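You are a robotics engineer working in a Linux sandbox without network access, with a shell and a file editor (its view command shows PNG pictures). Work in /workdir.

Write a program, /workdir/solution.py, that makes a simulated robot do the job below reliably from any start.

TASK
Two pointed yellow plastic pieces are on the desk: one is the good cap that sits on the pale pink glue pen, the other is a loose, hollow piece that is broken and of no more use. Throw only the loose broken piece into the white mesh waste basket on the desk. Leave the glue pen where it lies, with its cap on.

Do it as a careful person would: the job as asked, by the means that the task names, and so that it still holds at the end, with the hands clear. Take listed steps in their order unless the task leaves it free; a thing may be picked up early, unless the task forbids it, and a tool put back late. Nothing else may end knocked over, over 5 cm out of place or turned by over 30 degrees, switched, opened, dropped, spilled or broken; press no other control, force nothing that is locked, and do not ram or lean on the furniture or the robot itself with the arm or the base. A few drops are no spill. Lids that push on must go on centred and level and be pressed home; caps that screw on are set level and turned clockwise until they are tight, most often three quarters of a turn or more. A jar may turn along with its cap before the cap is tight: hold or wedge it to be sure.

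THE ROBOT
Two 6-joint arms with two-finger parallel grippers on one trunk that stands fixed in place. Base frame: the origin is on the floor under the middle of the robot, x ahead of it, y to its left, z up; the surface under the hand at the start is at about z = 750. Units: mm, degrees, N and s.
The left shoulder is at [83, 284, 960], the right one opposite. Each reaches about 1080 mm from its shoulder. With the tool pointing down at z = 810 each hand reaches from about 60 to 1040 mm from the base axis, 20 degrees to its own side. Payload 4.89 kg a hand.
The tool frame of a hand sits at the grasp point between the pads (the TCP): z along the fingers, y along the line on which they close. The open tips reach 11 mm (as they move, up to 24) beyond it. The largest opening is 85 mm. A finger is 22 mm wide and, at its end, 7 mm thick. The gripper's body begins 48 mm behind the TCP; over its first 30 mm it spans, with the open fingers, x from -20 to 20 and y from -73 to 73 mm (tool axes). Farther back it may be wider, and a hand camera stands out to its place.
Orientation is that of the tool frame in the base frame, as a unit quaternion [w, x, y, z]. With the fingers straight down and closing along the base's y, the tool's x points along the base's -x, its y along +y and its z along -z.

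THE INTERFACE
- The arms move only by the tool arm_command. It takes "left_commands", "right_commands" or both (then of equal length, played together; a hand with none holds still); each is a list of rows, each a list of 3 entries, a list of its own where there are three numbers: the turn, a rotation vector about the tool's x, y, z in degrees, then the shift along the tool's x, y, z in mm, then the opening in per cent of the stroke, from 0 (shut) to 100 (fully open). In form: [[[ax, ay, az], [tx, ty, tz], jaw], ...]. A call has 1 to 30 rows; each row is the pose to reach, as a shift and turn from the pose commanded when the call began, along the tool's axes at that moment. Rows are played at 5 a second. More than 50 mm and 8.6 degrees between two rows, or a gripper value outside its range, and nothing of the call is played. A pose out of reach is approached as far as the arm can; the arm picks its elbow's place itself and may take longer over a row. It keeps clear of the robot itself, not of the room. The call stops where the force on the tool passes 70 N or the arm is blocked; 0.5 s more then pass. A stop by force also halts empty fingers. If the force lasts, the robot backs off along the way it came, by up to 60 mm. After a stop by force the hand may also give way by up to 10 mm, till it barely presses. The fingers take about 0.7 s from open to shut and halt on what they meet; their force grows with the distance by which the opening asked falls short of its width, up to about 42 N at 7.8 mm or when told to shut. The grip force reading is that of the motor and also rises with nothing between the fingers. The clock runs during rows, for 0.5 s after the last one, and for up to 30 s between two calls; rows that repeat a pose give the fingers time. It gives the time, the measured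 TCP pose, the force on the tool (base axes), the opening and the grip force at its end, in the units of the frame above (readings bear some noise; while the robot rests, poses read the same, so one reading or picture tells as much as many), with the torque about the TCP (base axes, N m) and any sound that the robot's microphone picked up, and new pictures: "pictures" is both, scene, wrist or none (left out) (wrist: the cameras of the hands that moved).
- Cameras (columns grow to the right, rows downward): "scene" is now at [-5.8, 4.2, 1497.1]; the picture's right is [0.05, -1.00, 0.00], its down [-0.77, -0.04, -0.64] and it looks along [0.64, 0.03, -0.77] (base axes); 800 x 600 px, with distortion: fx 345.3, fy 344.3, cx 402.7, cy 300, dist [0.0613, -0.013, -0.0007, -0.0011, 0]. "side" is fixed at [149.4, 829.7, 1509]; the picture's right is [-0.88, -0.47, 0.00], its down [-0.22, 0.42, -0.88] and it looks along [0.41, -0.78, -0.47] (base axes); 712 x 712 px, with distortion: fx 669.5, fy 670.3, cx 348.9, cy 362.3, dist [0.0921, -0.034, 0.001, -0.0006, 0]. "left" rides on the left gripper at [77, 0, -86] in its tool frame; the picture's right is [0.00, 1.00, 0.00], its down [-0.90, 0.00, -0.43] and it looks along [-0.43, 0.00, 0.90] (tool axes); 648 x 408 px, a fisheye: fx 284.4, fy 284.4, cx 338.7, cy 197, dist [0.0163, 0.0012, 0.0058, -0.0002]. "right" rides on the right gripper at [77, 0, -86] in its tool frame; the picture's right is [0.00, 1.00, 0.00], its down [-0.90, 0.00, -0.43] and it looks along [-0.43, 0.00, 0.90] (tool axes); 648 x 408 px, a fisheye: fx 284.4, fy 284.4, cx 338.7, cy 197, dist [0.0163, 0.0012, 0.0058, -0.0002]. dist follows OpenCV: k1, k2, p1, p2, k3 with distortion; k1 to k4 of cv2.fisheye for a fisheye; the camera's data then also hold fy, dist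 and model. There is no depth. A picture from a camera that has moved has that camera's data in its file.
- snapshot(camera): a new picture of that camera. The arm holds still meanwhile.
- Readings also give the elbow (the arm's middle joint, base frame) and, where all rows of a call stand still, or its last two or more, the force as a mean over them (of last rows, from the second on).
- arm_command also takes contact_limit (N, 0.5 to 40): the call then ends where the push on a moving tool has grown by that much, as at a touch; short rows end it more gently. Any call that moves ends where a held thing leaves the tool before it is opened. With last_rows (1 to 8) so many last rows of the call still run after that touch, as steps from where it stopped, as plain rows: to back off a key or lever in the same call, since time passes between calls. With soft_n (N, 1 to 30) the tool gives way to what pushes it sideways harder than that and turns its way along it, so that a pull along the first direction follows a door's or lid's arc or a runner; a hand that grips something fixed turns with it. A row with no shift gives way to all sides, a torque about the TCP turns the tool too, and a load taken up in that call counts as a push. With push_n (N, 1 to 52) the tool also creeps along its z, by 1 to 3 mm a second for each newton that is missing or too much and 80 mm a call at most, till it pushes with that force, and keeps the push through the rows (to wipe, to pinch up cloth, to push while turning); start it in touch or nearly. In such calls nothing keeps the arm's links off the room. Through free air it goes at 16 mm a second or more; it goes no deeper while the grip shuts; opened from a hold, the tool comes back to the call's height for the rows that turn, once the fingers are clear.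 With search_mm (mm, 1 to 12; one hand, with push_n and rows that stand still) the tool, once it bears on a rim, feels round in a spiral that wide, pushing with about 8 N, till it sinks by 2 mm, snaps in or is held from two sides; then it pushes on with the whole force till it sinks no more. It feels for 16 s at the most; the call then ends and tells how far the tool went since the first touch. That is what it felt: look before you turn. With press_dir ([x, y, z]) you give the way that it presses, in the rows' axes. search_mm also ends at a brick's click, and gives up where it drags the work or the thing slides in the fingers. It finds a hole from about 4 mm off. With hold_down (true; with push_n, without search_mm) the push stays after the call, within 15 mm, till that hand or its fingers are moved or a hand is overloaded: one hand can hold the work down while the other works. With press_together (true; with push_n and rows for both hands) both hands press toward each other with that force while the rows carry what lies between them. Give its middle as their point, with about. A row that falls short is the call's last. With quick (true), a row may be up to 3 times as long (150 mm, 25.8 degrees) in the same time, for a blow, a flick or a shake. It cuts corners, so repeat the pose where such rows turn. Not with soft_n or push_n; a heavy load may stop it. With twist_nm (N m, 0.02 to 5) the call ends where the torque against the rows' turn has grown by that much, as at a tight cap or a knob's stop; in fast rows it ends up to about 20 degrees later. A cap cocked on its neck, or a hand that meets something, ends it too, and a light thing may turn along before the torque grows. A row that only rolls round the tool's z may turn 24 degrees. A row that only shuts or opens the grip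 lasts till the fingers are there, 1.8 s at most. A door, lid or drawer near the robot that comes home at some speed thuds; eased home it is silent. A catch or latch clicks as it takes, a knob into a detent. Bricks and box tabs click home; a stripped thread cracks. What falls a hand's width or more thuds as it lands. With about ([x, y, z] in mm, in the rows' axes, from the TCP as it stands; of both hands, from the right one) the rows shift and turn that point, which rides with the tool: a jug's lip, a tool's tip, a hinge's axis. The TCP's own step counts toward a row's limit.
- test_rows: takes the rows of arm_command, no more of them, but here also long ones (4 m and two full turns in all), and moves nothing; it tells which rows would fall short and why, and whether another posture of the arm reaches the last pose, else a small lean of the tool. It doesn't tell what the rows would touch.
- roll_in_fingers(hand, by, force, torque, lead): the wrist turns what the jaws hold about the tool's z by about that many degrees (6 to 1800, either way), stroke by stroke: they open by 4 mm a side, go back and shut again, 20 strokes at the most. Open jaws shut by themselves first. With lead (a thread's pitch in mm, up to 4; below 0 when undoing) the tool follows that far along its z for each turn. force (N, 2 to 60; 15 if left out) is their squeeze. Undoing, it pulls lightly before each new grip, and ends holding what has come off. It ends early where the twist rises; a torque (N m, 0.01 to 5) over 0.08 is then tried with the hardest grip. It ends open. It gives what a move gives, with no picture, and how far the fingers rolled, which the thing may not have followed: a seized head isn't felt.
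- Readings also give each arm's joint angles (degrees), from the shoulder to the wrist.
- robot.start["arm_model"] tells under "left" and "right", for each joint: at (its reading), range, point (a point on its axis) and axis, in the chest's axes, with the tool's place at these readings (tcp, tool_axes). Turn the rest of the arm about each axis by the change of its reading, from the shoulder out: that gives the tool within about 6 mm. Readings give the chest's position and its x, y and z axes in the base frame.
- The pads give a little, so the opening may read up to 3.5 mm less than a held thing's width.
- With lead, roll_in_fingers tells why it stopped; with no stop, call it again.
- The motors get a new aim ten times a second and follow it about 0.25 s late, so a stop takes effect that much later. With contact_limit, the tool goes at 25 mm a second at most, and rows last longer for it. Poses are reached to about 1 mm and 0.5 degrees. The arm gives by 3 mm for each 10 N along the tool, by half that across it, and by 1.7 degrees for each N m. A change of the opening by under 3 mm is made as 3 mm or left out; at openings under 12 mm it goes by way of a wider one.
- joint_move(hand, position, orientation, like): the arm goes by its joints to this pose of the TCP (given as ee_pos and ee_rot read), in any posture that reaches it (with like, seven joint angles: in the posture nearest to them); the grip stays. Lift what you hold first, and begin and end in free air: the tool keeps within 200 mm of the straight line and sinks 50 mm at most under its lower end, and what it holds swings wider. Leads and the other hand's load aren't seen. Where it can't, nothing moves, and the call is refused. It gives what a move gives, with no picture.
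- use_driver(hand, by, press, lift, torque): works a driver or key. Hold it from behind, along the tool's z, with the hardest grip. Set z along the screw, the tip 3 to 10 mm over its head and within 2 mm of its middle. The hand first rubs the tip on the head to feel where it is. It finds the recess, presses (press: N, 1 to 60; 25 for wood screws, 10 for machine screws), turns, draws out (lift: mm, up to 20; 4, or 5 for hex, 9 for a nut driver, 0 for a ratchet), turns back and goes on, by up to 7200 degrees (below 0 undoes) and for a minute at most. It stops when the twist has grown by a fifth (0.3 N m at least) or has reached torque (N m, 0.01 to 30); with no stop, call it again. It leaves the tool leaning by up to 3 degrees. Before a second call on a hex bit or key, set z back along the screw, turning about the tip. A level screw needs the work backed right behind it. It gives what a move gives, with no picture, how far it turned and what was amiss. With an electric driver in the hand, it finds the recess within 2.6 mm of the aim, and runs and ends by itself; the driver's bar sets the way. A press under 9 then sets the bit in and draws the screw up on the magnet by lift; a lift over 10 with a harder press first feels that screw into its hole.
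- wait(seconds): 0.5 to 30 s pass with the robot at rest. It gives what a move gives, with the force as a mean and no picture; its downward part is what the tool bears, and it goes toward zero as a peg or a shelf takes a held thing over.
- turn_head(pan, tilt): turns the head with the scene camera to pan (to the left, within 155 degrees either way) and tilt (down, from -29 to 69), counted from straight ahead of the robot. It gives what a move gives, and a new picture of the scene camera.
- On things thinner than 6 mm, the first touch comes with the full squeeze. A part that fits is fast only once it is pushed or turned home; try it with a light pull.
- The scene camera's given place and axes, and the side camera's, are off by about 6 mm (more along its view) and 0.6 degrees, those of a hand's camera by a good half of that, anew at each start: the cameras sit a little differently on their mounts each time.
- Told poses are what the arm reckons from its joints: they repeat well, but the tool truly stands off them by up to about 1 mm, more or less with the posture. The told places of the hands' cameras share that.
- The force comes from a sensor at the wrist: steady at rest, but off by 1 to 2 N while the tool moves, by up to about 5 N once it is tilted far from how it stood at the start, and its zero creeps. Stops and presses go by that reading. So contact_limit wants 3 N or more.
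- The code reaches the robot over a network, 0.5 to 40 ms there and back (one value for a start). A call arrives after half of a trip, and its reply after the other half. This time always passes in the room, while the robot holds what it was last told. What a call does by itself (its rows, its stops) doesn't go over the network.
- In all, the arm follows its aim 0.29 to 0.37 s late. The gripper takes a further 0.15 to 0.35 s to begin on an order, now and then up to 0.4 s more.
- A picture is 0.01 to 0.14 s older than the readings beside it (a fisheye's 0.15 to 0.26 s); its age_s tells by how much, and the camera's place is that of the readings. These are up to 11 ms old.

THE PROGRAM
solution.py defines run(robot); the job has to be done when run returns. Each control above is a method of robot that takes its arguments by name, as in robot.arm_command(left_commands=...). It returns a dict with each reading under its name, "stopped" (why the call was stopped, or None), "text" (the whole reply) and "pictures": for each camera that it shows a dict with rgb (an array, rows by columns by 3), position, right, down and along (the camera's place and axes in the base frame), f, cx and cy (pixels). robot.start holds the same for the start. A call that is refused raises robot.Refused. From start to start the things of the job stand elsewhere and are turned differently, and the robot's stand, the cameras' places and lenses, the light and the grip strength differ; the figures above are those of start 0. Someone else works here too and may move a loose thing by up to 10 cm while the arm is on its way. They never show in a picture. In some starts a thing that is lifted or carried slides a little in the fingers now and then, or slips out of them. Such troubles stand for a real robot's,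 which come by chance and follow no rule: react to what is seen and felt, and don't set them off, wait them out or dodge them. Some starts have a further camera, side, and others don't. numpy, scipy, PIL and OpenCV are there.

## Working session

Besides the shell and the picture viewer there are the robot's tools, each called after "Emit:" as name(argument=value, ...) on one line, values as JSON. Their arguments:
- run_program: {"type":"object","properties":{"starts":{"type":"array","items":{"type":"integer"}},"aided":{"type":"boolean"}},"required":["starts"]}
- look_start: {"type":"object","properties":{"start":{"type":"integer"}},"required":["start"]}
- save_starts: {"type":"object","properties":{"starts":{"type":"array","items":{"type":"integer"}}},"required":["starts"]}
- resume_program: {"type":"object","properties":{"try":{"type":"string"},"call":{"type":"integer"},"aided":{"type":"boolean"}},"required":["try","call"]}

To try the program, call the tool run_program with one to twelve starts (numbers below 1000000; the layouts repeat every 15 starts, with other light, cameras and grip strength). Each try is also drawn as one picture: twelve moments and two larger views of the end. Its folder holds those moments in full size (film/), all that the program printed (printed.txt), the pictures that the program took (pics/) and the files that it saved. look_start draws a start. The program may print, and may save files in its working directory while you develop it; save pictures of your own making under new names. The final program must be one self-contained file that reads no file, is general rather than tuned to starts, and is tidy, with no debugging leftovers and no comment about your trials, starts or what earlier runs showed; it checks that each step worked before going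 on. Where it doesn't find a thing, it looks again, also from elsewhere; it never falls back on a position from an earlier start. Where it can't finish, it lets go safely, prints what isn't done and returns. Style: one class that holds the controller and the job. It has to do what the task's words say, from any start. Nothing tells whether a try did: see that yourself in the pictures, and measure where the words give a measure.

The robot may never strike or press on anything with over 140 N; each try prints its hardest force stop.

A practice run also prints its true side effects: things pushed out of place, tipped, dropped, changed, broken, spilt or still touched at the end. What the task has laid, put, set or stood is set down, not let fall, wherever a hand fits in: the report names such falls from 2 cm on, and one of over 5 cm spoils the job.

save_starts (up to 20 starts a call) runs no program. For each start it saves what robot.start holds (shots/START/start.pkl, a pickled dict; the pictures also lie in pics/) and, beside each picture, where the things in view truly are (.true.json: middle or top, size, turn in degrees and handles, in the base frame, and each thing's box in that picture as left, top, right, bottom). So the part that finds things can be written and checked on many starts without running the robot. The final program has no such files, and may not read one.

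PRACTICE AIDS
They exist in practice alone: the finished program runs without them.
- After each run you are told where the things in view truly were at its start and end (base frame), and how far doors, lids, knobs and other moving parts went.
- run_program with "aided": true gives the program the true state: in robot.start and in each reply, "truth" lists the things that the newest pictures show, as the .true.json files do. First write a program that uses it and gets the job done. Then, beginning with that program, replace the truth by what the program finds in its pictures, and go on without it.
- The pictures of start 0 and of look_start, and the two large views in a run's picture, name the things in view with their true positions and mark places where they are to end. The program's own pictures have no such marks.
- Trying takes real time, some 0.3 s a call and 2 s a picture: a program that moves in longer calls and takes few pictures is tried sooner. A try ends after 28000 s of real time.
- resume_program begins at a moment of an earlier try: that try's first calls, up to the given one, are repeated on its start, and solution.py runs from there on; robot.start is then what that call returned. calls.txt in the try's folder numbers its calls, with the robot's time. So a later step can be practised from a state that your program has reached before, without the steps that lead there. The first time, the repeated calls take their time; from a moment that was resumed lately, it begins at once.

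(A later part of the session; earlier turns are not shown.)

View /workdir/pics/plans13.png

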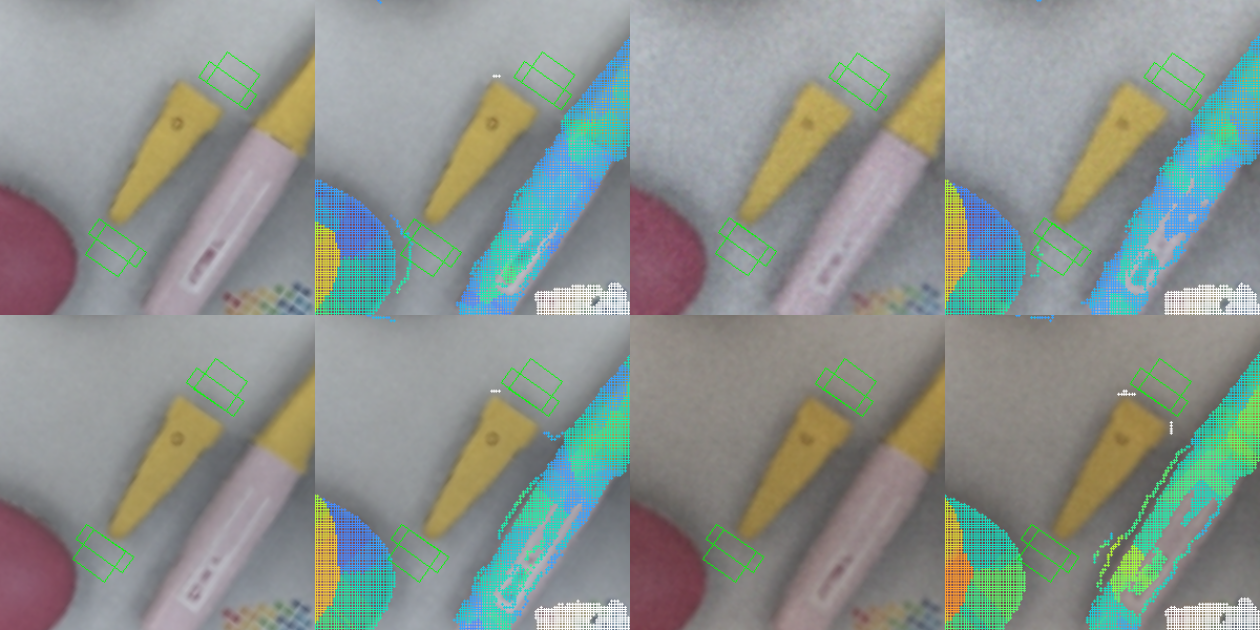

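```bash
cd /workdir && wc -l dev/main.py && cat dev/main.py
```

```text
749 dev/main.py
"""Throw the loose yellow piece into the mesh waste basket and leave the glue pen as it lies.

Lengths are in mm and angles in degrees, in the base frame unless said otherwise.
"""
from collections import namedtuple
from itertools import product

import cv2
import numpy as np
from scipy import ndimage
from scipy.spatial.transform import Rotation

# The things of the job.
DESK_Z = 750.0
PIECE_LENGTH = 59.0
PIECE_Z = DESK_Z + 4                    # middle of the piece when it lies flat
RIM_Z = DESK_Z + 286
RIM_EDGES = (122.0, 130.0)              # inner and outer radius of the basket's rim
FOOT_RADIUS = 100.0

# The robot.
SIDE = {"left": 1, "right": -1}
STROKE = 85.0
ARM_FOOT = np.array([60.0, 420.0, 960.0])   # where the left arm's first two axes meet
ARM_REACH = 1030.0                      # from there to the desk, with the tool leaning outward
ARM_LINK = 408.0                        # upper arm and forearm are both about this long
ARM_RADIUS = 50.0
CAMERA_OUT = 77.0                       # hand camera, along the tool's x
# Steps in which its true place is sought, in tool axes: right, down and, twice as long, along its view.
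CAMERA_PLAY = np.array([(0, 1, 0), (-0.9, 0, -0.43), (-0.86, 0, 1.8)])

# The way of working.
TRAVEL_Z = RIM_Z + 75                   # the hand passes over the basket at this height
STUDY_Z = DESK_Z + 210                  # close looks, above the things on the desk
RELEASE_Z = RIM_Z - 45
HOVER = 55.0                            # last look, this far short of the grasp
SQUEEZE = 6.0                           # the opening asked falls short of the width by this
TOUCH_N = 3.0
ATTEMPTS = 10

# A hand's pose: yaw turns it about the vertical, lean about the line on which the fingers close.
Pose = namedtuple("Pose", "position yaw lean", defaults=(0.0, 0.0))
# A pointed yellow thing: axis runs from its tip to its wide end, area holds the points that it
# covers, barrel tells how much a pink pen barrel seems to join the wide end (0 to 1).
Piece = namedtuple("Piece", "middle axis length area barrel")
# tips is the point midway between the ends of the fingers.
Grasp = namedtuple("Grasp", "tips yaw lean opening width")


class CannotFinish(Exception):
    """The job has to be given up, for the reason given."""


class Disposal:
    """The controller and the job."""

    def __init__(self, robot):
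        self.robot = robot
        self.reading = robot.start
        self.hand = None
        self.opening = {hand: STROKE for hand in SIDE}
        self.mount_error = {hand: np.zeros(3) for hand in SIDE}
        self.basket = None
        self.cap = None
        self.held = None
        self.tried = []
        self.false_leads = []

    # ---------------------------------------------------------------- the job

    def run(self):
        undone = "the loose piece is not known to be in the basket"
        try:
            self.dispose()
            undone = "the loose piece is in the basket, but the glue pen could not be checked"
            self.check_pen()
            print("Done: the loose piece is in the basket, and the glue pen has its cap on.")
        except (CannotFinish, self.robot.Refused) as reason:
            self.let_go()
            print(f"Not done: {undone} ({reason}).")

    def dispose(self):
        """Fetch the piece, as often as it takes, until it is seen in the basket."""
        self.find_basket(self.reading["pictures"])
        place = self.first_guess()
        self.choose_hand(place)
        for _ in range(ATTEMPTS):
            piece = self.search(place)
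            if piece is None:
                return
            place = piece.middle[:2]
            if self.pick_up(piece):
                self.throw()
                place = self.pose().position[:2]
            self.withdraw()
        if not self.lies_in_basket():
            raise CannotFinish("no attempt to bring it there worked")

    def first_guess(self):
        """Where to look first: at the likeliest yellow patch in the pictures of the start."""
        patches = [patch for camera in ("scene", *SIDE)
                   for patch in self.yellow_patches(self.reading["pictures"][camera], (700, 0), 600, 2.0)
                   if self.in_reach(patch.middle)]
        if not patches:
            return self.basket + (250, 0)
        return min(patches, key=lambda p: abs(p.length - PIECE_LENGTH) - 30 * p.barrel).middle[:2]

    def search(self, place):
        """The loose piece on the desk, or None if it lies in the basket. Looks from place outward."""
        if self.distance(place, self.basket) < 250 and self.lies_in_basket():
            return None
        others = [np.array(spot) for spot in product((350, 620), (-450, 450))]
        others += [self.basket + 250 * self.direction(angle) for angle in (-110, -50, 0, 50, 110)]
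        others.sort(key=lambda spot: (self.hand_for(spot) != self.hand, self.distance(spot, place)))
        for spot in [place - (100, 0), *others]:
            picture = self.look_from(spot)
            piece = self.loose_piece(picture, picture["position"][:2] + (130, 0), 400, 1.2)
            if piece is not None and self.distance(piece.middle, self.basket) > FOOT_RADIUS:
                return piece
            if piece is not None and self.lies_in_basket():
                return None
        if self.lies_in_basket():
            return None
        raise CannotFinish("it was not found on the desk")

    def pick_up(self, lead):
        """Take the piece off the desk. False if it is not where it seemed, or if the grasp did not work."""
        self.choose_hand(lead.middle)
        if self.distance(lead.middle, self.basket) < 400:
            self.find_basket()
        piece, obstacles = self.study(lead)
        if piece is None:
            self.false_leads.append(lead.middle)
            return False
        grasp = self.plan_grasp(piece, obstacles)
        self.tried.append(grasp)

        over = self.backed(self.grasp_pose(grasp), HOVER)
        if not (self.feel_along(self.route(self.backed_to(over, STUDY_Z))) and self.feel_along([over], grasp.opening)):
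            return False
        picture = self.picture()
        seen = self.loose_piece(picture, piece.middle, 110, 0.6, piece.middle[2])
        if seen is None:
            return self.yellow_share(picture, piece) > 0.5 and self.close_on(piece, grasp)
        if self.distance(seen.middle, piece.middle) > 8 or abs(seen.axis @ piece.axis) < 0.96:
            return False
        return self.close_on(seen, grasp._replace(tips=grasp.tips + seen.middle - piece.middle))

    def close_on(self, piece, grasp):
        """Feel down round the piece, grip it, lift it and see that it came along."""
        pose = self.grasp_pose(grasp)
        self.move([self.backed(pose, -6)], step=5, touch=True)
        if self.pose().position[2] - pose.position[2] > 6 or self.yellow_share(self.picture(), piece) < 0.3:
            return False

        # The tips move outward as the fingers close.
        self.move([self.backed(self.pose(), 0.7 + self.finger_reach(grasp.width) - self.finger_reach(grasp.opening))])
        for _ in range(5):
            self.move([self.pose()], max(min(self.gap(), grasp.width) - SQUEEZE, 0), rest=3)
            if self.holding() and self.gap() - self.opening[self.hand] > SQUEEZE / 2:
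                break
        if not self.holding() or self.gap() > grasp.width + 5:
            self.release()
            return False

        self.held = gripped = self.pose()
        self.move([self.backed(gripped, HOVER)], step=20)
        if self.holding() and self.yellow_share(self.picture(), piece, self.pose().position - gripped.position) > 0.15:
            return True
        self.put_back()
        return False

    def throw(self):
        """Carry the piece into the mouth of the basket and let it go, unless it slips out before."""
        for _ in range(4):
            aim = self.basket
            self.withdraw()
            if self.holding():
                self.travel(Pose(np.append(aim, TRAVEL_Z)))
            if not self.holding():
                self.held = None
                return
            if self.distance(self.find_basket(), aim) > 20:
                continue
            inside = self.feel_along([Pose(np.append(self.basket, RELEASE_Z))])
            if self.holding() and not (inside and self.distance(self.find_basket(), aim) < 40):
                self.withdraw(TRAVEL_Z)
                continue
            self.release()
            self.withdraw(TRAVEL_Z)
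            return
        raise CannotFinish("the hand could not be brought into the basket")

    def lies_in_basket(self):
        """Look into the basket from above: is the piece on its floor?"""
        for shift in ((0, 0), (-30, 30)):
            self.travel(Pose(np.append(self.basket + shift + (CAMERA_OUT, 0), TRAVEL_Z)), STROKE)
            picture = self.picture()
            self.find_basket({self.hand: picture, "scene": self.picture("scene")})
            for patch in self.yellow_patches(picture, self.basket, 130, 1.0):
                if np.linalg.norm(patch.area - self.basket, axis=1).min() < FOOT_RADIUS - 3:
                    return True
        return False

    def check_pen(self):
        """Take the hand off the basket and see that the pen still lies there with its cap."""
        for shift in ((-100, 0), (-200, 60), (-200, -60)) if self.cap else ():
            picture = self.look_from(self.cap.middle[:2] + shift)
            if any(patch.barrel > 0.6 for patch in self.yellow_patches(picture, self.cap.middle, 200, 1.0)):
                return
        raise CannotFinish("it was not seen with its cap")

    def put_back(self):
        """Set down what the hand still holds where it was taken."""
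        if self.holding():
            if self.distance(self.pose().position, self.held.position) > 30:
                self.withdraw()
                self.travel(self.backed_to(self.held, STUDY_Z))
            self.move([self.held], step=5, touch=True)
        self.release()

    def let_go(self):
        """Leave nothing in the hand, and the hand clear of everything."""
        try:
            if self.held is not None:
                self.put_back()
            if self.hand is not None:
                self.withdraw(TRAVEL_Z)
        except self.robot.Refused as reason:
            print(f"The hand could not be cleared ({reason}).")

    # ---------------------------------------------------------------- planning

    def hand_for(self, place):
        """The hand on that side of the basket; behind the basket, either will do."""
        beside = place[1] - self.basket[1]
        if self.hand is not None and abs(beside) < 20:
            return self.hand
        return "left" if beside > 0 else "right"

    def choose_hand(self, place):
        """Work with the arm that suits the place, and keep the other out of its way."""
        hand = self.hand_for(place)
        if hand == self.hand:
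            return
        if self.hand is not None:
            self.withdraw(TRAVEL_Z)
        idle = "right" if hand == "left" else "left"
        self.move([Pose(np.array([380, SIDE[idle] * 480, TRAVEL_Z + 140]))], STROKE, hand=idle)
        self.hand = hand

    def look_from(self, spot):
        """A picture from over the spot, with the hand kept away from the far side of the desk."""
        self.choose_hand(spot)
        place = np.clip(spot + (CAMERA_OUT, 0), (350, -500), (750, 500))
        self.travel(Pose(np.append(place, TRAVEL_Z)), STROKE)
        return self.picture()

    def close_views(self, piece):
        """Three close pictures of the piece, each with its pose, from as nearly over it as there is room."""
        across = (self.angle(piece.axis) + 180) % 180 - 90
        inward = self.angle(self.basket - piece.middle[:2])
        ahead = self.angle(piece.middle - ARM_FOOT * (1, SIDE[self.hand], 1))
        yaws = [across, ahead] + [self.wrapped(inward + turn) for turn in (0, 30, -30, 60, -60)]
        for back in range(0, 201, 50):
            choices = ([Pose(np.append(piece.middle[:2], STUDY_Z) + self.rotation(Pose(None, yaw)).apply([back + x, y, 0]), yaw)
                        for x, y in ((-30, 0), (15, -60), (15, 60))] for yaw in yaws)
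            clear = (poses for poses in choices
                     if all(self.room(self.backed_to(pose, z)) > 12 for pose in poses for z in (STUDY_Z, STUDY_Z + 70)))
            views = []
            for pose in next(clear, []):
                if not self.feel_along(self.route(pose), STROKE):
                    break
                views.append((self.robot.snapshot(camera=self.hand)["pictures"][self.hand], self.pose()))
            if len(views) == 3:
                return views
        raise CannotFinish("the hand has no room to look at it closely")

    def study(self, piece):
        """The piece and the obstacles round it, from three close views. (None, None) if it is gone."""
        views = self.close_views(piece)
        self.calibrate(views)
        pictures = [self.corrected(picture, self.hand, pose) for picture, pose in views]

        sightings = [(self.loose_piece(picture, piece.middle, 130, 0.7), picture) for picture in pictures]
        sightings = [(seen, picture) for seen, picture in sightings if seen is not None]
        if len(sightings) < 2:
            return None, None
        middles = np.array([seen.middle[:2] for seen, _ in sightings])
        rays = np.array([picture["position"] - seen.middle for seen, picture in sightings])
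        slopes = rays[:, :2] / rays[:, 2:]
        middles, slopes = middles - middles.mean(0), slopes - slopes.mean(0)
        rise = -np.sum(middles * slopes) / np.sum(slopes ** 2)
        if np.abs(middles + rise * slopes).max() > 4 or not -12 < rise < 60:
            return None, None
        piece = self.loose_piece(sightings[0][1], piece.middle, 130, 0.7, PIECE_Z + (rise if rise > 4 else 0))
        if piece is None:
            return None, None
        return piece, self.obstacles(pictures, piece)

    def plan_grasp(self, piece, obstacles):
        """The grasp that best keeps the hand off everything else, and is unlike those tried before."""
        best, least = None, np.inf
        for cost, grasp in sorted(self.grasps(piece), key=lambda option: option[0]):
            if cost < least:
                cost += self.crowding(grasp, obstacles) + sum(self.likeness(grasp, old) for old in self.tried)
            pose, room = self.grasp_pose(grasp), 10
            for back in range(0, 351, 35):
                if room > -10 and cost < least:
                    room = min(room, self.room(self.backed(pose, back), grasp.opening))
            cost += (10 - room) ** 2
            if room > -10 and cost < least:
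                best, least = grasp, cost
        if best is None:
            raise CannotFinish("the hand has no room to grasp it")
        return best

    def grasps(self, piece):
        """The ways to take the piece, each with a cost: end to end, or across it, square on or askew."""
< truncated lines 322-465 >
...          shift = np.float32([[1, 0, -radius * dx / cell], [0, 1, -radius * dy / cell]])
                    votes = votes + cv2.warpAffine(facing, shift, facing.shape[::-1]) / 144
            score = score + cv2.GaussianBlur(ndimage.maximum_filter(votes - cv2.blur(votes, (31, 31)), 7), (0, 0), 2)
        places = fine[::2, ::2, :2]
        best = places[np.unravel_index(score.argmax(), score.shape)]
        rival = score[np.linalg.norm(places - best, axis=2) > 35].max()
        return best if score.max() > rival + 0.15 else None

    def loose_piece(self, picture, middle, half, cell, z=PIECE_Z):
        """The pointed yellow piece that is not the pen's cap; None until the pen has been seen too."""
        pieces = list(filter(self.is_pointed, self.yellow_patches(picture, middle, half, cell, z)))
        cap = self.cap_among(pieces)
        if cap is not None and cap.barrel > 0.7 and z == PIECE_Z:
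            self.cap = cap
        if self.cap is None:
            return None
        if cap is None:
            # The cap may be half hidden, or touch the loose piece: leave out where it was.
            pieces = filter(self.is_pointed, self.yellow_patches(picture, middle, half, cell, z, without=self.cap))
        pieces = [piece for piece in pieces if piece is not cap and self.in_reach(piece.middle)
                  and sum(self.distance(piece.middle, lead) < 20 for lead in self.false_leads) < 2]
        return min(pieces, key=lambda piece: abs(piece.length - PIECE_LENGTH), default=None)

    def cap_among(self, pieces):
        """The piece that lies where the cap was, or else one that has the pink barrel behind it."""
        if self.cap is None:
            return max(pieces, key=lambda piece: piece.barrel, default=None)
        near = [piece for piece in pieces if self.distance(piece.middle, self.cap.middle) < (120 if piece.barrel > 0.7 else 12)]
        return min(near, key=lambda piece: self.distance(piece.middle, self.cap.middle), default=None)

    @staticmethod
    def is_pointed(patch):
        """Has the patch the size of the piece, be it flat, on edge or propped up?"""
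        across = (patch.area - patch.middle[:2]) @ (-patch.axis[1], patch.axis[0])
        return -19 < patch.length - PIECE_LENGTH < 14 and 4 < np.ptp(across) < min(0.6 * patch.length, 34)

    def yellow_patches(self, picture, middle, half, cell, z=PIECE_Z, without=None):
        """The yellow patches within half of middle, measured as if they lay at the height z."""
        points = self.grid(middle, half, cell, z)
        colour = self.balanced(picture)
        yellow = self.is_yellow(self.sample(picture, colour, points))
        if without is not None:
            yellow &= self.gaps_to(without, points, cell) > 3
        labels, _ = ndimage.label(ndimage.binary_fill_holes(ndimage.binary_opening(yellow, iterations=int(1.5 / cell) or 1)))
        patches = []
        for label, box in enumerate(ndimage.find_objects(labels), 1):
            area = points[box][labels[box] == label][:, :2]
            if not 150 < len(area) * cell ** 2 < 3000:
                continue
            centre = area.mean(0)
            axis = np.linalg.eigh(np.cov(area.T))[1][:, 1]
            low, high = np.percentile((area - centre) @ axis, [0.2, 99.8])
            centre, length = np.append(centre + axis * (low + high) / 2, z), high - low + cell
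            axis = -axis if low + high > 0 else axis
            patches.append(Piece(centre, axis, length, area, self.barrel_share(picture, colour, centre, axis, length)))
        return patches

    def barrel_share(self, picture, colour, middle, axis, length):
        """How much of the strip beyond the wide end is pale pink."""
        along, across = np.meshgrid(length / 2 + np.arange(6, 70, 2.0), np.arange(-5, 6, 2.0))
        strip = middle + along[..., None] * (*axis, 0) + across[..., None] * (-axis[1], axis[0], 0)
        red, green, blue = self.sample(picture, colour, strip).mean(0).T
        tint = (red - green) / (red + 10)
        return np.mean((tint > 0.035) & (tint < 0.16) & (blue > 0.97 * green))

    def yellow_share(self, picture, piece, shift=0):
        """How much of the piece's area shows yellow, if it is shifted so."""
        points = np.insert(piece.area, 2, piece.middle[2], axis=1) + shift
        return self.is_yellow(self.sample(picture, self.balanced(picture), points[None])).mean()

    @staticmethod
    def is_yellow(colour):
        red, green, blue = np.moveaxis(colour, -1, 0)
        return (green - blue > 0.2 * red + 3) & (red - green < 0.75 * (green - blue)) & (red > 0.97 * green)

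    @staticmethod
    def balanced(picture):
        """The picture, smoothed a little and without its colour cast: most of the room is grey."""
        colour = cv2.GaussianBlur(picture["rgb"].astype(np.float32), (0, 0), 0.7)
        lit = colour[colour.min(2) > 60]
        return colour / np.median(lit / lit.mean(1, keepdims=True), 0) if len(lit) else colour

    def obstacles(self, pictures, piece):
        """What stands round the piece, as rows of x, y, top and weight.

        Edges get their height from the three views, and pass it on to the coloured or dark patches
        that they lie on. Other such patches are most likely flat prints, and count for little.
        """
        cell = 1.0
        points = self.grid(piece.middle, 110, cell, PIECE_Z)
        raised = self.raised_edges(pictures, points)
        raised = raised[self.basket_gaps(raised) > 6]
        tops = np.zeros(points.shape[:2], np.float32)
        columns, rows = np.clip(np.round((raised[:, :2] - points[0, 0, :2]) / cell).astype(int), 0, len(tops) - 1).T
        tops[rows, columns] = raised[:, 2]
        own = (self.gaps_to(piece, points, cell) < 3) | (np.linalg.norm(points[..., :2] - self.basket, axis=2) < FOOT_RADIUS)
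        tops[own] = 0

        colour = cv2.GaussianBlur(self.sample(pictures[0], self.balanced(pictures[0]), points), (0, 0), 1.0)
        light = colour.mean(2)
        coloured = ndimage.binary_opening(np.ptp(colour, axis=2) > 0.06 * light + 1)
        patch = (coloured | (light < 0.55 * np.median(light))) & (light > 5) & ~own
        for _ in range(22):
            tops = np.where(patch & (tops == 0), cv2.dilate(tops, np.ones((3, 3))), tops)
        weights = np.where(tops > 0, np.where(patch, 1.0, 3.0), 0.1 * patch)
        tops = np.where(tops > 0, tops, DESK_Z + 10)
        return np.dstack([points[..., :2], tops, weights])[weights > 0]

    def raised_edges(self, pictures, points):
        """Points of the edges in the first picture that the others show to be above the desk."""
        def detail(picture):
            light = np.log(picture["rgb"].astype(np.float32) + 15)
            return cv2.GaussianBlur(light, (0, 0), 1) - cv2.GaussianBlur(light, (0, 0), 3)

        def pooled(values):
            return cv2.GaussianBlur(values.sum(2), (0, 0), 2.5)

        eye = pictures[0]["position"]
        slopes = (eye - points) / (eye[2] - PIECE_Z)
        heights = DESK_Z + np.r_[-3:30:1.5, 30:90:3]
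        details = [detail(picture) for picture in pictures]
        first = self.sample(pictures[0], details[0], points)
        match = np.zeros((len(heights), *points.shape[:2]))
        for (index, z), (picture, image) in product(enumerate(heights), zip(pictures[1:], details[1:])):
            other = self.sample(picture, image, points + slopes * (z - PIECE_Z))
            match[index] += pooled(first * other) / (pooled(first ** 2 + other ** 2) + 1e-4)

        light = np.log(cv2.GaussianBlur(self.sample(pictures[0], pictures[0]["rgb"], points), (0, 0), 1) + 15)
        gx, gy = ((125 * cv2.Sobel(light, -1, *order)).astype(np.int16) for order in ((1, 0), (0, 1)))
        best, flat = match.max(0), match[heights < DESK_Z + 2].max(0)
        raised = (cv2.Canny(gx, gy, 20, 35, L2gradient=True) > 0) & (best > 0.6) & (best > flat + 0.12)
        labels, _ = ndimage.label(raised, np.ones((3, 3)))
        raised &= np.bincount(labels.ravel())[labels] >= 10
        return (points + slopes * (heights[match.argmax(0)] - PIECE_Z)[..., None])[raised]

    @staticmethod
    def gaps_to(piece, points, cell):
        """The distance from each point of a grid to the area that the piece covers."""
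        free = np.ones(points.shape[:2], np.uint8)
        hull = cv2.convexHull(np.round((piece.area - points[0, 0, :2]) / cell).astype(np.int32))
        cv2.fillConvexPoly(free, hull, 0)
        return cell * np.minimum(cv2.distanceTransform(free, cv2.DIST_L2, 5), len(free))

    @staticmethod
    def grid(middle, half, cell, z):
        steps = np.arange(-half, half + cell / 2, cell)
        x, y = np.meshgrid(middle[0] + steps, middle[1] + steps)
        return np.dstack([x, y, np.full_like(x, z)])

    @staticmethod
    def sample(picture, image, points):
        """The values of an image of the picture's size where these points show; 0 out of view."""
        rays = points - picture["position"]
        x, y, z = (rays @ np.asarray(picture[axis]) for axis in ("right", "down", "along"))
        k = picture["dist"]
        if picture["model"] == "fisheye":
            off = np.hypot(x, y) + 1e-9
            angle = np.arctan2(off, z)
            scale = angle * np.polyval([k[3], k[2], k[1], k[0], 1], angle ** 2) / off
            u, v, seen = x * scale, y * scale, z > 0
        else:
            x, y = x / np.maximum(z, 1e-3), y / np.maximum(z, 1e-3)
            r2 = x * x + y * y
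            scale = np.polyval([k[4], k[1], k[0], 1], r2)
            u = x * scale + 2 * k[2] * x * y + k[3] * (r2 + 2 * x * x)
            v = y * scale + 2 * k[3] * x * y + k[2] * (r2 + 2 * y * y)
            seen = r2 < 3
        columns = np.where(seen, picture["cx"] + picture["f"] * u, -9).astype(np.float32)
        rows = np.where(seen, picture["cy"] + picture["fy"] * v, -9).astype(np.float32)
        return cv2.remap(image.astype(np.float32), columns, rows, cv2.INTER_LINEAR)

    # ---------------------------------------------------------------- moving

    def move(self, poses, opening=None, step=45.0, touch=False, rest=1, hand=None):
        """Go through the poses in straight lines. A stop ends the move; with touch, a light contact does."""
        hand = hand or self.hand
        if opening is not None:
            self.opening[hand] = min(opening, STROKE)
        path = self.path([self.pose(hand), *poses], step)
        limits = {"contact_limit": TOUCH_N} if touch else {}
        for first in range(0, len(path), 26):
            origin = np.array(self.reading[f"{hand}_ee_pos"])
            back = self.measured_rotation(hand).inv()
            rows = [[(back * self.rotation(pose)).as_rotvec(degrees=True).tolist(),
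                     back.apply(pose.position - origin).tolist(),
                     float(100 * self.opening[hand] / STROKE)] for pose in path[first:first + 26]]
            self.reading = self.robot.arm_command(**{f"{hand}_commands": rows + rows[-1:] * rest}, pictures="none", **limits)
            if self.reading["stopped"]:
                return

    def feel_along(self, poses, opening=None):
        """Go slowly through the poses. If something is in the way, go back to the one before: False."""
        for pose in poses:
            start = self.pose()
            self.move([pose], opening, step=15, touch=True)
            if np.linalg.norm(self.pose().position - pose.position) > 4:
                self.move([start], step=15)
                return False
        return True

    def travel(self, goal, opening=None):
        self.move(self.route(goal), opening)
        if self.reading["stopped"] and self.held is None:
            raise CannotFinish(f"the arm was {self.reading['stopped']}")

    def route(self, goal):
        """A way through the air above the desk's things, and over the basket where that is in the way."""
        start = self.pose()
        climb = Pose(np.append((start.position + goal.position)[:2] / 2, TRAVEL_Z), goal.yaw, goal.lean)
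        margin = 10 if self.held is None else 40
        for route in ([goal], [climb, goal]):
            if all(self.room(pose) > margin for pose in self.path([start, *route], 25.0)):
                return route
        return [self.backed_to(start, TRAVEL_Z), self.backed_to(goal, TRAVEL_Z), goal]

    def withdraw(self, z=STUDY_Z):
        """Back the hand out along its fingers, up to that height."""
        if self.pose().position[2] < z - 5:
            self.move([self.backed_to(self.pose(), z)])

    def release(self):
        self.move([self.pose()], self.gap() + 7, rest=4)
        self.held = None

    def holding(self):
        return self.reading[f"{self.hand}_grasp_force"] > 6 and self.gap() > 2

    def gap(self):
        return self.reading[f"{self.hand}_opening"]

    def pose(self, hand=None):
        hand = hand or self.hand
        x_axis, y_axis, _ = self.measured_rotation(hand).as_matrix().T
        return Pose(np.array(self.reading[f"{hand}_ee_pos"]), self.angle((y_axis[1], -y_axis[0])),
                    np.degrees(np.arcsin(x_axis[2])))

    def measured_rotation(self, hand):
        return Rotation.from_quat(np.roll(self.reading[f"{hand}_ee_rot"], -1))

    # ---------------------------------------------------------------- geometry

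    @staticmethod
    def path(poses, step):
        """Poses along the lines through these, close enough to be rows; the first is left out."""
        path = []
        for start, end in zip(poses, poses[1:]):
            turn = abs(end.yaw - start.yaw) + abs(end.lean - start.lean)
            count = int(max(np.linalg.norm(end.position - start.position) / step, turn / 7.5)) + 1
            path += [Pose(*(a + (b - a) * k / count for a, b in zip(start, end))) for k in range(1, count + 1)]
        return path

    @staticmethod
    def rotation(pose):
        return Rotation.from_euler("ZY", [pose.yaw, 180 + pose.lean], degrees=True)

    def backed(self, pose, distance):
        """The pose drawn back along the fingers."""
        return pose._replace(position=pose.position - self.rotation(pose).apply([0, 0, distance]))

    def backed_to(self, pose, z):
        return self.backed(pose, max(z - pose.position[2], 0) / np.cos(np.radians(pose.lean)))

    @staticmethod
    def finger_reach(opening):
        """How far the tips stand beyond the TCP."""
        return np.interp(opening, (17, 28, 43, 66, 85), (24.4, 23.8, 22.3, 17.4, 11.2))

    @staticmethod
    def direction(angle):
        return np.array([np.cos(np.radians(angle)), np.sin(np.radians(angle))])

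    @staticmethod
    def angle(vector):
        return np.degrees(np.arctan2(vector[1], vector[0]))

    @staticmethod
    def wrapped(angle):
        return (angle + 180) % 360 - 180

    @staticmethod
    def distance(a, b):
        """The distance between two places, as seen from above."""
        return np.hypot(a[0] - b[0], a[1] - b[1])


def run(robot):
    Disposal(robot).run()
```

```bash
cd /workdir && cat dev/mk.sh && cat dev/edit.py && ls dev runs | head -100
```

```text
#!/bin/bash
# mk.sh [route|rim|None]
cd /workdir; { cat dev/main.py; echo; if [ -n "$1" ]; then echo "DROP='$1'"; else echo "DROP=None"; fi; cat dev/harness.py; } > solution.py
import re
class Ed:
    def __init__(o,p='/workdir/dev/main.py'): o.p=p; o.s=open(p).read()
    def sub(o,name,new):
        m=re.search(r'(    @staticmethod\n)?    def %s\(.*?(?=\n    (def |@staticmethod|# -----)|\n\n\ndef run)'%name,o.s,re.S)
        assert m,name
        o.s=o.s[:m.start()]+new.strip('\n')+'\n'+o.s[m.end():]
    def rep(o,a,b):
        assert o.s.count(a)==1,(a,o.s.count(a)); o.s=o.s.replace(a,b)
    def save(o): open(o.p,'w').write(o.s)
dev:
cover.py
data.py
edit.py
geo.py
harness.py
main.py
main_v1.py
mk.sh
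proto.py
replan.py
scan.py
show.py
sum.py
t1.py
t2.py
t3.py
t4.py
vis.py

runs:
002_start0
003_start0
003_start1
003_start10
003_start11
003_start2
003_start3
003_start4
003_start5
003_start6
003_start7
003_start8
003_start9
004_start1
005_start0
006_start10
006_start12
006_start13
006_start14
006_start21
006_start22
006_start24
006_start25
007_start10
007_start13
007_start5
008_start14
008_start30
009_start31
009_start32
009_start33
009_start34
009_start35
009_start36
010_start31
010_start32
010_start34
010_start35
011_start37
011_start38
011_start39
011_start40
011_start41
011_start42
012_start43
012_start44
012_start45
012_start46
012_start47
012_start48
013_start49
013_start50
013_start51
013_start52
013_start53
013_start54
```

```bash
cd /workdir && sed -n 318,470p dev/main.py
```

```text
    def grasps(self, piece):
        """The ways to take the piece, each with a cost: end to end, or across it, square on or askew."""
        middle, along = piece.middle[:2], piece.axis
        across = np.array([-along[1], along[0]])
        holds = [(middle + shift * across, along, max(piece.length, PIECE_LENGTH - 1), 8 + 0.12 * shift ** 2)
                 for shift in (-6, -3, 0, 3, 6)]
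        for (station, cost), twist in product(((17, 0), (9, 8), (0, 25), (-9, 60)), (0, -20, 20, -40, 40)):
            point, closing = middle + station * along, self.direction(self.angle(across) + twist)
            s, t = ((piece.area - point) @ np.array([(closing[1], -closing[0]), closing]).T).T
            low, high = np.percentile(t[abs(s) < 11], [1, 99])
            holds.append((point + (low + high) / 2 * closing, closing, high - low + 1, cost + 2 * abs(twist)))

        floor = max(piece.middle[2] - 8, DESK_Z)
        for (point, closing, width, cost), gaps, sign, lean in product(
                holds, product((2.5, 5.0), repeat=2), (1, -1), range(-40, 41, 10)):
            yaw = self.angle(sign * np.array([closing[1], -closing[0]]))
            point = point + closing * (gaps[1] - gaps[0]) / 2 - self.direction(yaw) * np.clip(lean / 2.5, -6, 6)
            tips = np.append(point, floor + 9 * abs(np.sin(np.radians(lean))))
            yield (cost + 2 * gaps.count(2.5) + abs(lean) * (2 + width / 15) + abs(yaw) / 60,
                   Grasp(tips, yaw, lean, width + sum(gaps), width))

    def crowding(self, grasp, obstacles):
        """How much of the obstacles (rows of x, y, top, weight) the hand would touch or nearly touch."""
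        x, y, z = self.rotation(grasp).inv().apply(obstacles[:, :3] - grasp.tips).T
        gap = np.full(len(obstacles), np.inf)
        for (back, front), half, (lower, _) in self.hand_boxes(grasp.opening):
            outside = np.maximum(np.maximum(back - x, x - front), abs(y) - half)
            gap = np.minimum(gap, np.where(-z > lower, outside, np.inf))
        return np.sum(obstacles[:, 3] * np.clip(1 - gap / 4, 0, 1.5) ** 2)

    def likeness(self, grasp, tried):
        """The cost of a grasp that is like one that has been tried before."""
        parallel = abs(self.direction(grasp.yaw) @ self.direction(tried.yaw)) > 0.9
        return parallel * 80 * np.exp(-self.distance(grasp.tips, tried.tips) / 8)

    def grasp_pose(self, grasp):
        return self.backed(Pose(grasp.tips, grasp.yaw, grasp.lean), self.finger_reach(grasp.opening))

    def room(self, pose, opening=STROKE):
        """How far hand and arm keep from the basket in this pose; far below 0 if the arm cannot take it."""
        arm = self.arm_points(pose)
        if arm is None:
            return -np.inf
        corners = [(x, y, self.finger_reach(opening) - up) for xs, half, ups in self.hand_boxes(opening)
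                   for x, y, up in product(xs, (-half, 0, half), np.linspace(*ups, 4))]
        hand = pose.position + self.rotation(pose).apply(corners)
        return min(self.basket_gaps(hand).min(), self.basket_gaps(arm).min() - ARM_RADIUS)

    def basket_gaps(self, points):
        """How far the points are from the basket, which is taken as solid."""
        radius = np.interp(points[:, 2], (DESK_Z, RIM_Z), (FOOT_RADIUS, RIM_EDGES[1]))
        beside, above = np.linalg.norm(points[:, :2] - self.basket, axis=1) - radius, points[:, 2] - RIM_Z - 4
        return np.where(above > 0, np.hypot(np.maximum(beside, 0), above), beside)

    @staticmethod
    def hand_boxes(opening):
        """Pads, their backs, knuckles, body and camera: span in x, half of that in y, heights over the tips."""
        half = opening / 2
        return (((-11, 11), half + 7, (2, 40)),
                ((-7.5, 7.5), half + 14, (4, 40)),
                ((-20, 20), max(half + 34, 62), (36, 95)),
                ((-37, 37), 33, (85, 260)),
                ((-56, 102), 16, (95, 140)))

    def arm_points(self, pose):
        """Points along the middle of the wrist and the forearm, or None if the pose is out of reach."""
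        side = SIDE[self.hand]
        foot, wrist = ARM_FOOT * (1, side, 1), self.backed(pose, 242).position
        heading = self.angle(wrist - foot) + side * np.degrees(np.arcsin(134 / max(self.distance(wrist, foot), 134)))
        left = np.append(self.direction(heading + 90), 0)
        ahead = np.cross(pose.position - wrist, left)
        bend = wrist - 100 * ahead / np.linalg.norm(ahead)
        end = bend + 127 * side * left
        span = np.linalg.norm(end - foot)
        if span > 2 * ARM_LINK - 10 or max(abs(pose.yaw), abs(pose.yaw - heading)) > 165:
            return None
        elbow = (foot + end) / 2 + np.cross(end - foot, left) / span * np.sqrt(ARM_LINK ** 2 - span ** 2 / 4)
        return np.vstack([np.linspace(a, b, 10) for a, b in ((wrist, bend), (bend, end), (end, elbow))])

    def in_reach(self, point):
        return point[0] > 200 and self.distance((point[0], abs(point[1])), ARM_FOOT) < ARM_REACH

    # ---------------------------------------------------------------- seeing

    def picture(self, camera=None):
        camera = camera or self.hand
        picture = self.robot.snapshot(camera=camera)["pictures"][camera]
        return self.corrected(picture, camera, self.pose(camera)) if camera in SIDE else picture

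    def corrected(self, picture, hand, pose):
        return dict(picture, position=picture["position"] + self.rotation(pose).apply(self.mount_error[hand]))

    def calibrate(self, views):
        """Find how the hand's camera truly sits, by fitting the outline of the open fingers."""
        half, tip = STROKE / 2, self.finger_reach(STROKE)
        edges = [((x, half, tip), (0, -1, 0)) for x in np.linspace(-7, 7, 4)]
        edges += [((-11, half, tip - up), (0, -1, 0)) for up in np.linspace(5, 23, 4)]
        edges += [((10, half + out, tip - 1), (0.8, 0, 0.6)) for out in np.linspace(2, 5, 4)]
        edges += [((7.5, half + out, tip - 4), (0.8, 0, 0.6)) for out in (9, 11)]
        edges += [((7.5, half + 14, tip - up), (0, 1, 0)) for up in np.linspace(10, 22, 4)]
        points, normals = np.concatenate([edges, np.multiply(edges, (1, -1, 1))]).transpose(1, 0, 2)

        def contrast(errors):
            total = 0
            for picture, pose in views:
                light = np.log(cv2.GaussianBlur(picture["rgb"].max(2).astype(np.float32), (0, 0), 0.7) + 10)
                turn = self.rotation(pose).as_matrix().T
                outer, inner = (self.sample(picture, light, pose.position + (points + step * normals - errors[:, None]) @ turn)
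                                for step in (0.6, -0.6))
                total = total + np.clip(outer - inner, -0.5, 0.5).mean(1)
            return total / len(views)

        steps = np.array(list(product(range(-11, 12), repeat=3))) @ CAMERA_PLAY
        errors = steps[contrast(steps).argmax()] + steps / 10
        scores = contrast(errors)
        if scores.max() > 0.2:
            self.mount_error[self.hand] = errors[scores.argmax()]

    def find_basket(self, pictures=None):
        """Find the middle of the basket, turning the head if it does not show at once."""
        pictures = pictures or {camera: self.picture(camera) for camera in ("scene", *SIDE)}
        pictures = [picture for camera, picture in pictures.items() if camera != "side"]
        place = self.rim_middle(pictures)
        for pan in (0, 30, -30):
            if place is None:
                self.reading = self.robot.turn_head(pan=pan, tilt=50)
                place = self.rim_middle([self.picture(camera) for camera in ("scene", *SIDE)])
        if place is None:
            raise CannotFinish("the basket was not found")
        self.basket = place
        return place

    def rim_middle(self, pictures):
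        """The middle of the circle that the pictures agree on at the rim's height, if one stands out."""
        cell = 2.0
        fine = self.grid((600, 0), 550, cell / 2, RIM_Z)
        score = 0
        for picture in pictures:
            grey = self.sample(picture, picture["rgb"].mean(2), fine)
            light = np.log(cv2.GaussianBlur(grey, (0, 0), 1.3) + 10)
            gx, gy = (cv2.Sobel(light, -1, *order)[::2, ::2] / 8 for order in ((1, 0), (0, 1)))
            votes = 0
            for dx, dy in map(self.direction, range(0, 360, 5)):
                facing = np.clip(100 * (abs(gx * dx + gy * dy) - 2 * abs(gx * dy - gy * dx)), 0, 1).astype(np.float32)
                for radius in RIM_EDGES:
                    shift = np.float32([[1, 0, -radius * dx / cell], [0, 1, -radius * dy / cell]])
                    votes = votes + cv2.warpAffine(facing, shift, facing.shape[::-1]) / 144
            score = score + cv2.GaussianBlur(ndimage.maximum_filter(votes - cv2.blur(votes, (31, 31)), 7), (0, 0), 2)
        places = fine[::2, ::2, :2]
        best = places[np.unravel_index(score.argmax(), score.shape)]
        rival = score[np.linalg.norm(places - best, axis=2) > 35].max()
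        return best if score.max() > rival + 0.15 else None
```

```bash
cd /workdir && cat dev/harness.py && cat runs/013_start50/printed.txt | tail -60
```

```text
# ======================= DEV HARNESS =======================
import time as _time, pickle as _pickle
class _Spy:
    def __init__(s, robot):
        s._r=robot; s.start=robot.start; s.Refused=robot.Refused; s.T={}; s.f=open('log.txt','w'); s.n=0; s._note(robot.start)
    def _note(s,rep):
        for t in rep.get('truth') or []: s.T[t['name']]=t
    def log(s,*a): print(*a,file=s.f,flush=True)
    def truth(s):
        t=s.T.get('empty tool sheath'); return (t['centre'],t['yaw'],t['tilt']) if t else ''
    def __getattr__(s,name):
        def call(**kw):
            rep=getattr(s._r,name)(**kw); s._note(rep); s.n+=1
            if name=='arm_command':
                h='left' if 'left_commands' in kw else 'right'
                s.log('    #%d'%s.n,rep['time'],h,rep[h+'_ee_pos'],rep[h+'_opening'],rep[h+'_grasp_force'],'T' if 'contact_limit' in kw else '',(rep['stopped'] or '')[:62],[l for l in rep['text'].split('\n') if l.startswith('heard')] or '')
            return rep
        return call
def _f(x):
    if isinstance(x,Piece): return 'Piece(%s ang %.0f L %.1f pink %.2f)'%(x.middle.round(1),Disposal.angle(x.axis),x.length,x.barrel)
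    if isinstance(x,Grasp): return 'Grasp(%s yaw %.0f lean %d open %.1f w %.1f)'%(x.tips.round(1),*x[1:])
    if isinstance(x,tuple): return _f(x[0])
    return str(np.round(x,2)) if isinstance(x,(np.ndarray,float)) else str(x)
class Dev(Disposal):
    k=0
    def plan_grasp(s,piece,obs):
        Dev.k+=1
        pic=s._pics[0]; cell=.4
        pts=s.grid(piece.middle,100,cell,PIECE_Z)
        im=np.clip(s.sample(pic,pic['rgb'],pts)*1.4,0,255).astype(np.uint8)[:,:,::-1].copy(); ov=im.copy()
        px=lambda p:tuple(np.round((np.asarray(p)[:2]-pts[0,0,:2])/cell).astype(int).tolist())
        for o in obs: cv2.circle(ov,px(o),1,(255,255,255) if o[3]<.5 else cv2.applyColorMap(np.uint8([[min(255,(o[2]-750)*6)]]),cv2.COLORMAP_TURBO)[0,0].tolist(),-1)
        try:
            g=super().plan_grasp(piece,obs)
            a,b=s.direction(g.yaw),s.direction(g.yaw+90)
            for sg in (1,-1):
                for half,t in((11,7),(7.5,14)):
                    P=[px(g.tips[:2]+x*a+sg*(g.opening/2+y)*b) for x,y in((-half,0),(half,0),(half,t),(-half,t))]
                    for i in (im,ov): cv2.polylines(i,[np.array(P)],True,(0,255,0),1)
            s.robot.log('  crowding %.1f'%s.crowding(g,obs),'mount',s.mount_error[s.hand].round(1))
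            return g
        finally:
            cv2.imwrite('plan%d.png'%Dev.k,np.hstack([im,ov]))
            _pickle.dump((s._pics,tuple(piece),s.basket,s.hand),open('plan%d.pkl'%Dev.k,'wb'))
    def obstacles(s,pictures,piece):
        s._pics=pictures; return super().obstacles(pictures,piece)
    dropped=0
    def throw(s):
        if DROP and s.dropped<5:
            s.withdraw()
            if not s.dropped:
                s.rng=np.random.default_rng(int(s.robot.start['pictures']['scene']['rgb'].sum())); s.a0=s.pose()
            s.dropped+=1; rng=s.rng; s.tried=[]
            a=s.a0; b=Pose(np.append(s.basket,TRAVEL_Z))
            if s.hand=='left' and DROP!='rim' and rng.random()<.75:
                s.travel(a)
                if not s.holding(): s.held=None; return
                climb=Pose(np.append((a.position+b.position)[:2]/2,TRAVEL_Z))
                path=s.path([a,climb,b],45.); last=max(i for i,p in enumerate(path) if s.distance(p.position,s.basket)>230)
                n=int(rng.integers(0,last)); rows=path[:n+4]
            else:
                c=Pose(np.append(s.basket+rng.uniform(135,175)*s.direction(rng.uniform(-10,90)*SIDE[s.hand]),TRAVEL_Z),rng.uniform(-60,60))
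                s.travel(c); rows=[c]*3; n=0
                if not s.holding(): s.held=None; return
            o=np.array(s.reading[s.hand+'_ee_pos']); back=s.measured_rotation(s.hand).inv(); g=s.gap()
            R=[[(back*s.rotation(p)).as_rotvec(degrees=True).tolist(),back.apply(p.position-o).tolist(),float(100*(s.opening[s.hand] if i<n else g+8)/STROKE)] for i,p in enumerate(rows)]
            s.opening[s.hand]=g+8
            s.reading=s.robot.arm_command(**{s.hand+'_commands':R},pictures='none'); s.held=None
            s.robot.log('  DROPPED'); return
        return super().throw()
if DROP: ATTEMPTS=20
def _wrap(name):
    inner=getattr(Dev,name)
    def f(s,*a,**k):
        r=inner(s,*a,**k); s.robot.log('  ',name,'->',_f(r),s.robot.truth() if name in('study','loose_piece','lies_in_basket') else ''); return r
    setattr(Dev,name,f)
for _n in 'first_guess search pick_up close_on lies_in_basket check_pen study plan_grasp find_basket loose_piece yellow_share'.split():
    if hasattr(Dev,_n): _wrap(_n)
def run(robot):
    spy=_Spy(robot)
    try: Dev(spy).run()
    finally: _pickle.dump(spy.T,open('truth.pkl','wb'))
Not done: the loose piece is not known to be in the basket (row 1 steps farther than a row can; nothing moved).
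```

```bash
cd /workdir && tail -50 runs/013_start50/log.txt; tail -8 runs/013_start50/calls.txt
```

```text
   yellow_share -> 0.54 
    #129 325.0 left [756.7, -41.7, 776.4] 25.1 0.0   
    #130 326.5 left [756.7, -41.8, 776.5] 20.1 25.0   
    #131 328.0 left [748.2, -36.7, 830.5] 20.1 24.4   
   yellow_share -> 0.75 
   close_on -> True 
   pick_up -> True 
    #133 329.6 left [728.3, -23.7, 959.6] 20.1 25.2   
    #134 331.8 left [587.1, -89.5, 1110.7] 20.1 25.5   
    #135 333.1 left [586.9, -88.6, 1110.9] 27.9 0.0   ['heard: thud']
  DROPPED
    #136 335.1 left [503.0, -119.8, 1111.1] 85.2 0.0   
   find_basket -> [ 428. -120.] 
    #139 336.9 left [475.1, -90.8, 1110.7] 85.2 0.1   
   find_basket -> [ 428. -120.] 
   lies_in_basket -> False ([559.0, -127.0, 754.0], -119.0, 0)
    #142 338.9 left [563.7, -87.4, 1111.4] 85.2 0.0   
   loose_piece -> Piece([ 561.9 -125.   754. ] ang -118 L 40.9 pink 0.00) ([559.0, -127.0, 754.0], -119.0, 0)
   search -> Piece([ 561.9 -125.   754. ] ang -118 L 40.9 pink 0.00) 
   find_basket -> [ 426. -120.] 
    #147 345.1 left [594.2, -89.9, 1110.6] 85.2 0.1 T  
    #148 352.2 left [624.3, -92.4, 959.7] 85.2 0.1 T  
    #150 356.2 left [634.6, -18.4, 960.4] 85.2 0.0 T  
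    #152 362.0 left [691.9, -124.2, 960.5] 85.2 0.0 T  
   loose_piece -> Piece([ 557.7 -127.9  754. ] ang -121 L 61.7 pink 0.00) ([559.0, -127.0, 754.0], -119.0, 0)
   loose_piece -> Piece([ 557.2 -128.   754. ] ang -120 L 63.7 pink 0.00) ([559.0, -127.0, 754.0], -119.0, 0)
   loose_piece -> Piece([ 557.9 -127.9  754. ] ang -122 L 62.2 pink 0.00) ([559.0, -127.0, 754.0], -119.0, 0)
   loose_piece -> Piece([ 557.7 -127.9  754. ] ang -121 L 61.7 pink 0.00) ([559.0, -127.0, 754.0], -119.0, 0)
   study -> Piece([ 557.7 -127.9  754. ] ang -121 L 61.7 pink 0.00) ([559.0, -127.0, 754.0], -119.0, 0)
  crowding 0.0 mount [-0.5  1.1  1.1]
   plan_grasp -> Grasp([ 559.6 -126.3  754.5] yaw -141 lean -30 open 27.9 w 20.4) 
    #154 370.6 left [652.7, -52.9, 959.9] 85.2 0.2 T  
    #155 377.9 left [590.1, -100.8, 822.5] 27.6 0.1 T  
   loose_piece -> Piece([ 559.3 -128.4  754. ] ang -121 L 68.6 pink 0.00) ([559.0, -127.0, 754.0], -119.0, 0)
    #157 381.3 left [570.2, -119.0, 775.8] 27.6 0.4 T stopped in row 14 (left hand): the force on the tool changed b 
   yellow_share -> 0.88 
    #159 382.5 left [571.4, -118.5, 776.8] 27.6 0.0   
    #160 384.5 left [571.4, -118.5, 776.8] 14.9 0.0   
    #161 386.6 left [571.7, -118.5, 777.1] 12.7 17.9   
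    #162 388.2 left [592.4, -101.0, 824.3] 12.7 17.3   
   yellow_share -> 0.44 
   close_on -> True 
   pick_up -> True 
    #164 390.0 left [654.3, -50.7, 960.3] 12.7 17.3   
    #165 391.6 left [718.7, 2.7, 1104.1] 12.7 17.5   
    #166 393.5 left [654.9, -50.9, 960.3] 12.7 17.2   
    #167 399.7 left [604.8, -92.1, 849.3] 12.7 16.9 T  
    #168 404.0 left [571.7, -118.6, 777.1] 12.4 17.3 T  
    #169 405.7 left [571.7, -118.6, 777.1] 19.5 0.0   
    #170 408.4 left [718.9, 2.6, 1103.5] 19.5 0.0   
163 388.2 s snapshot
164 390.0 s arm_command
165 391.6 s arm_command
166 393.5 s arm_command
167 399.7 s arm_command
168 404.0 s arm_command
169 405.7 s arm_command
170 408.4 s arm_command
```

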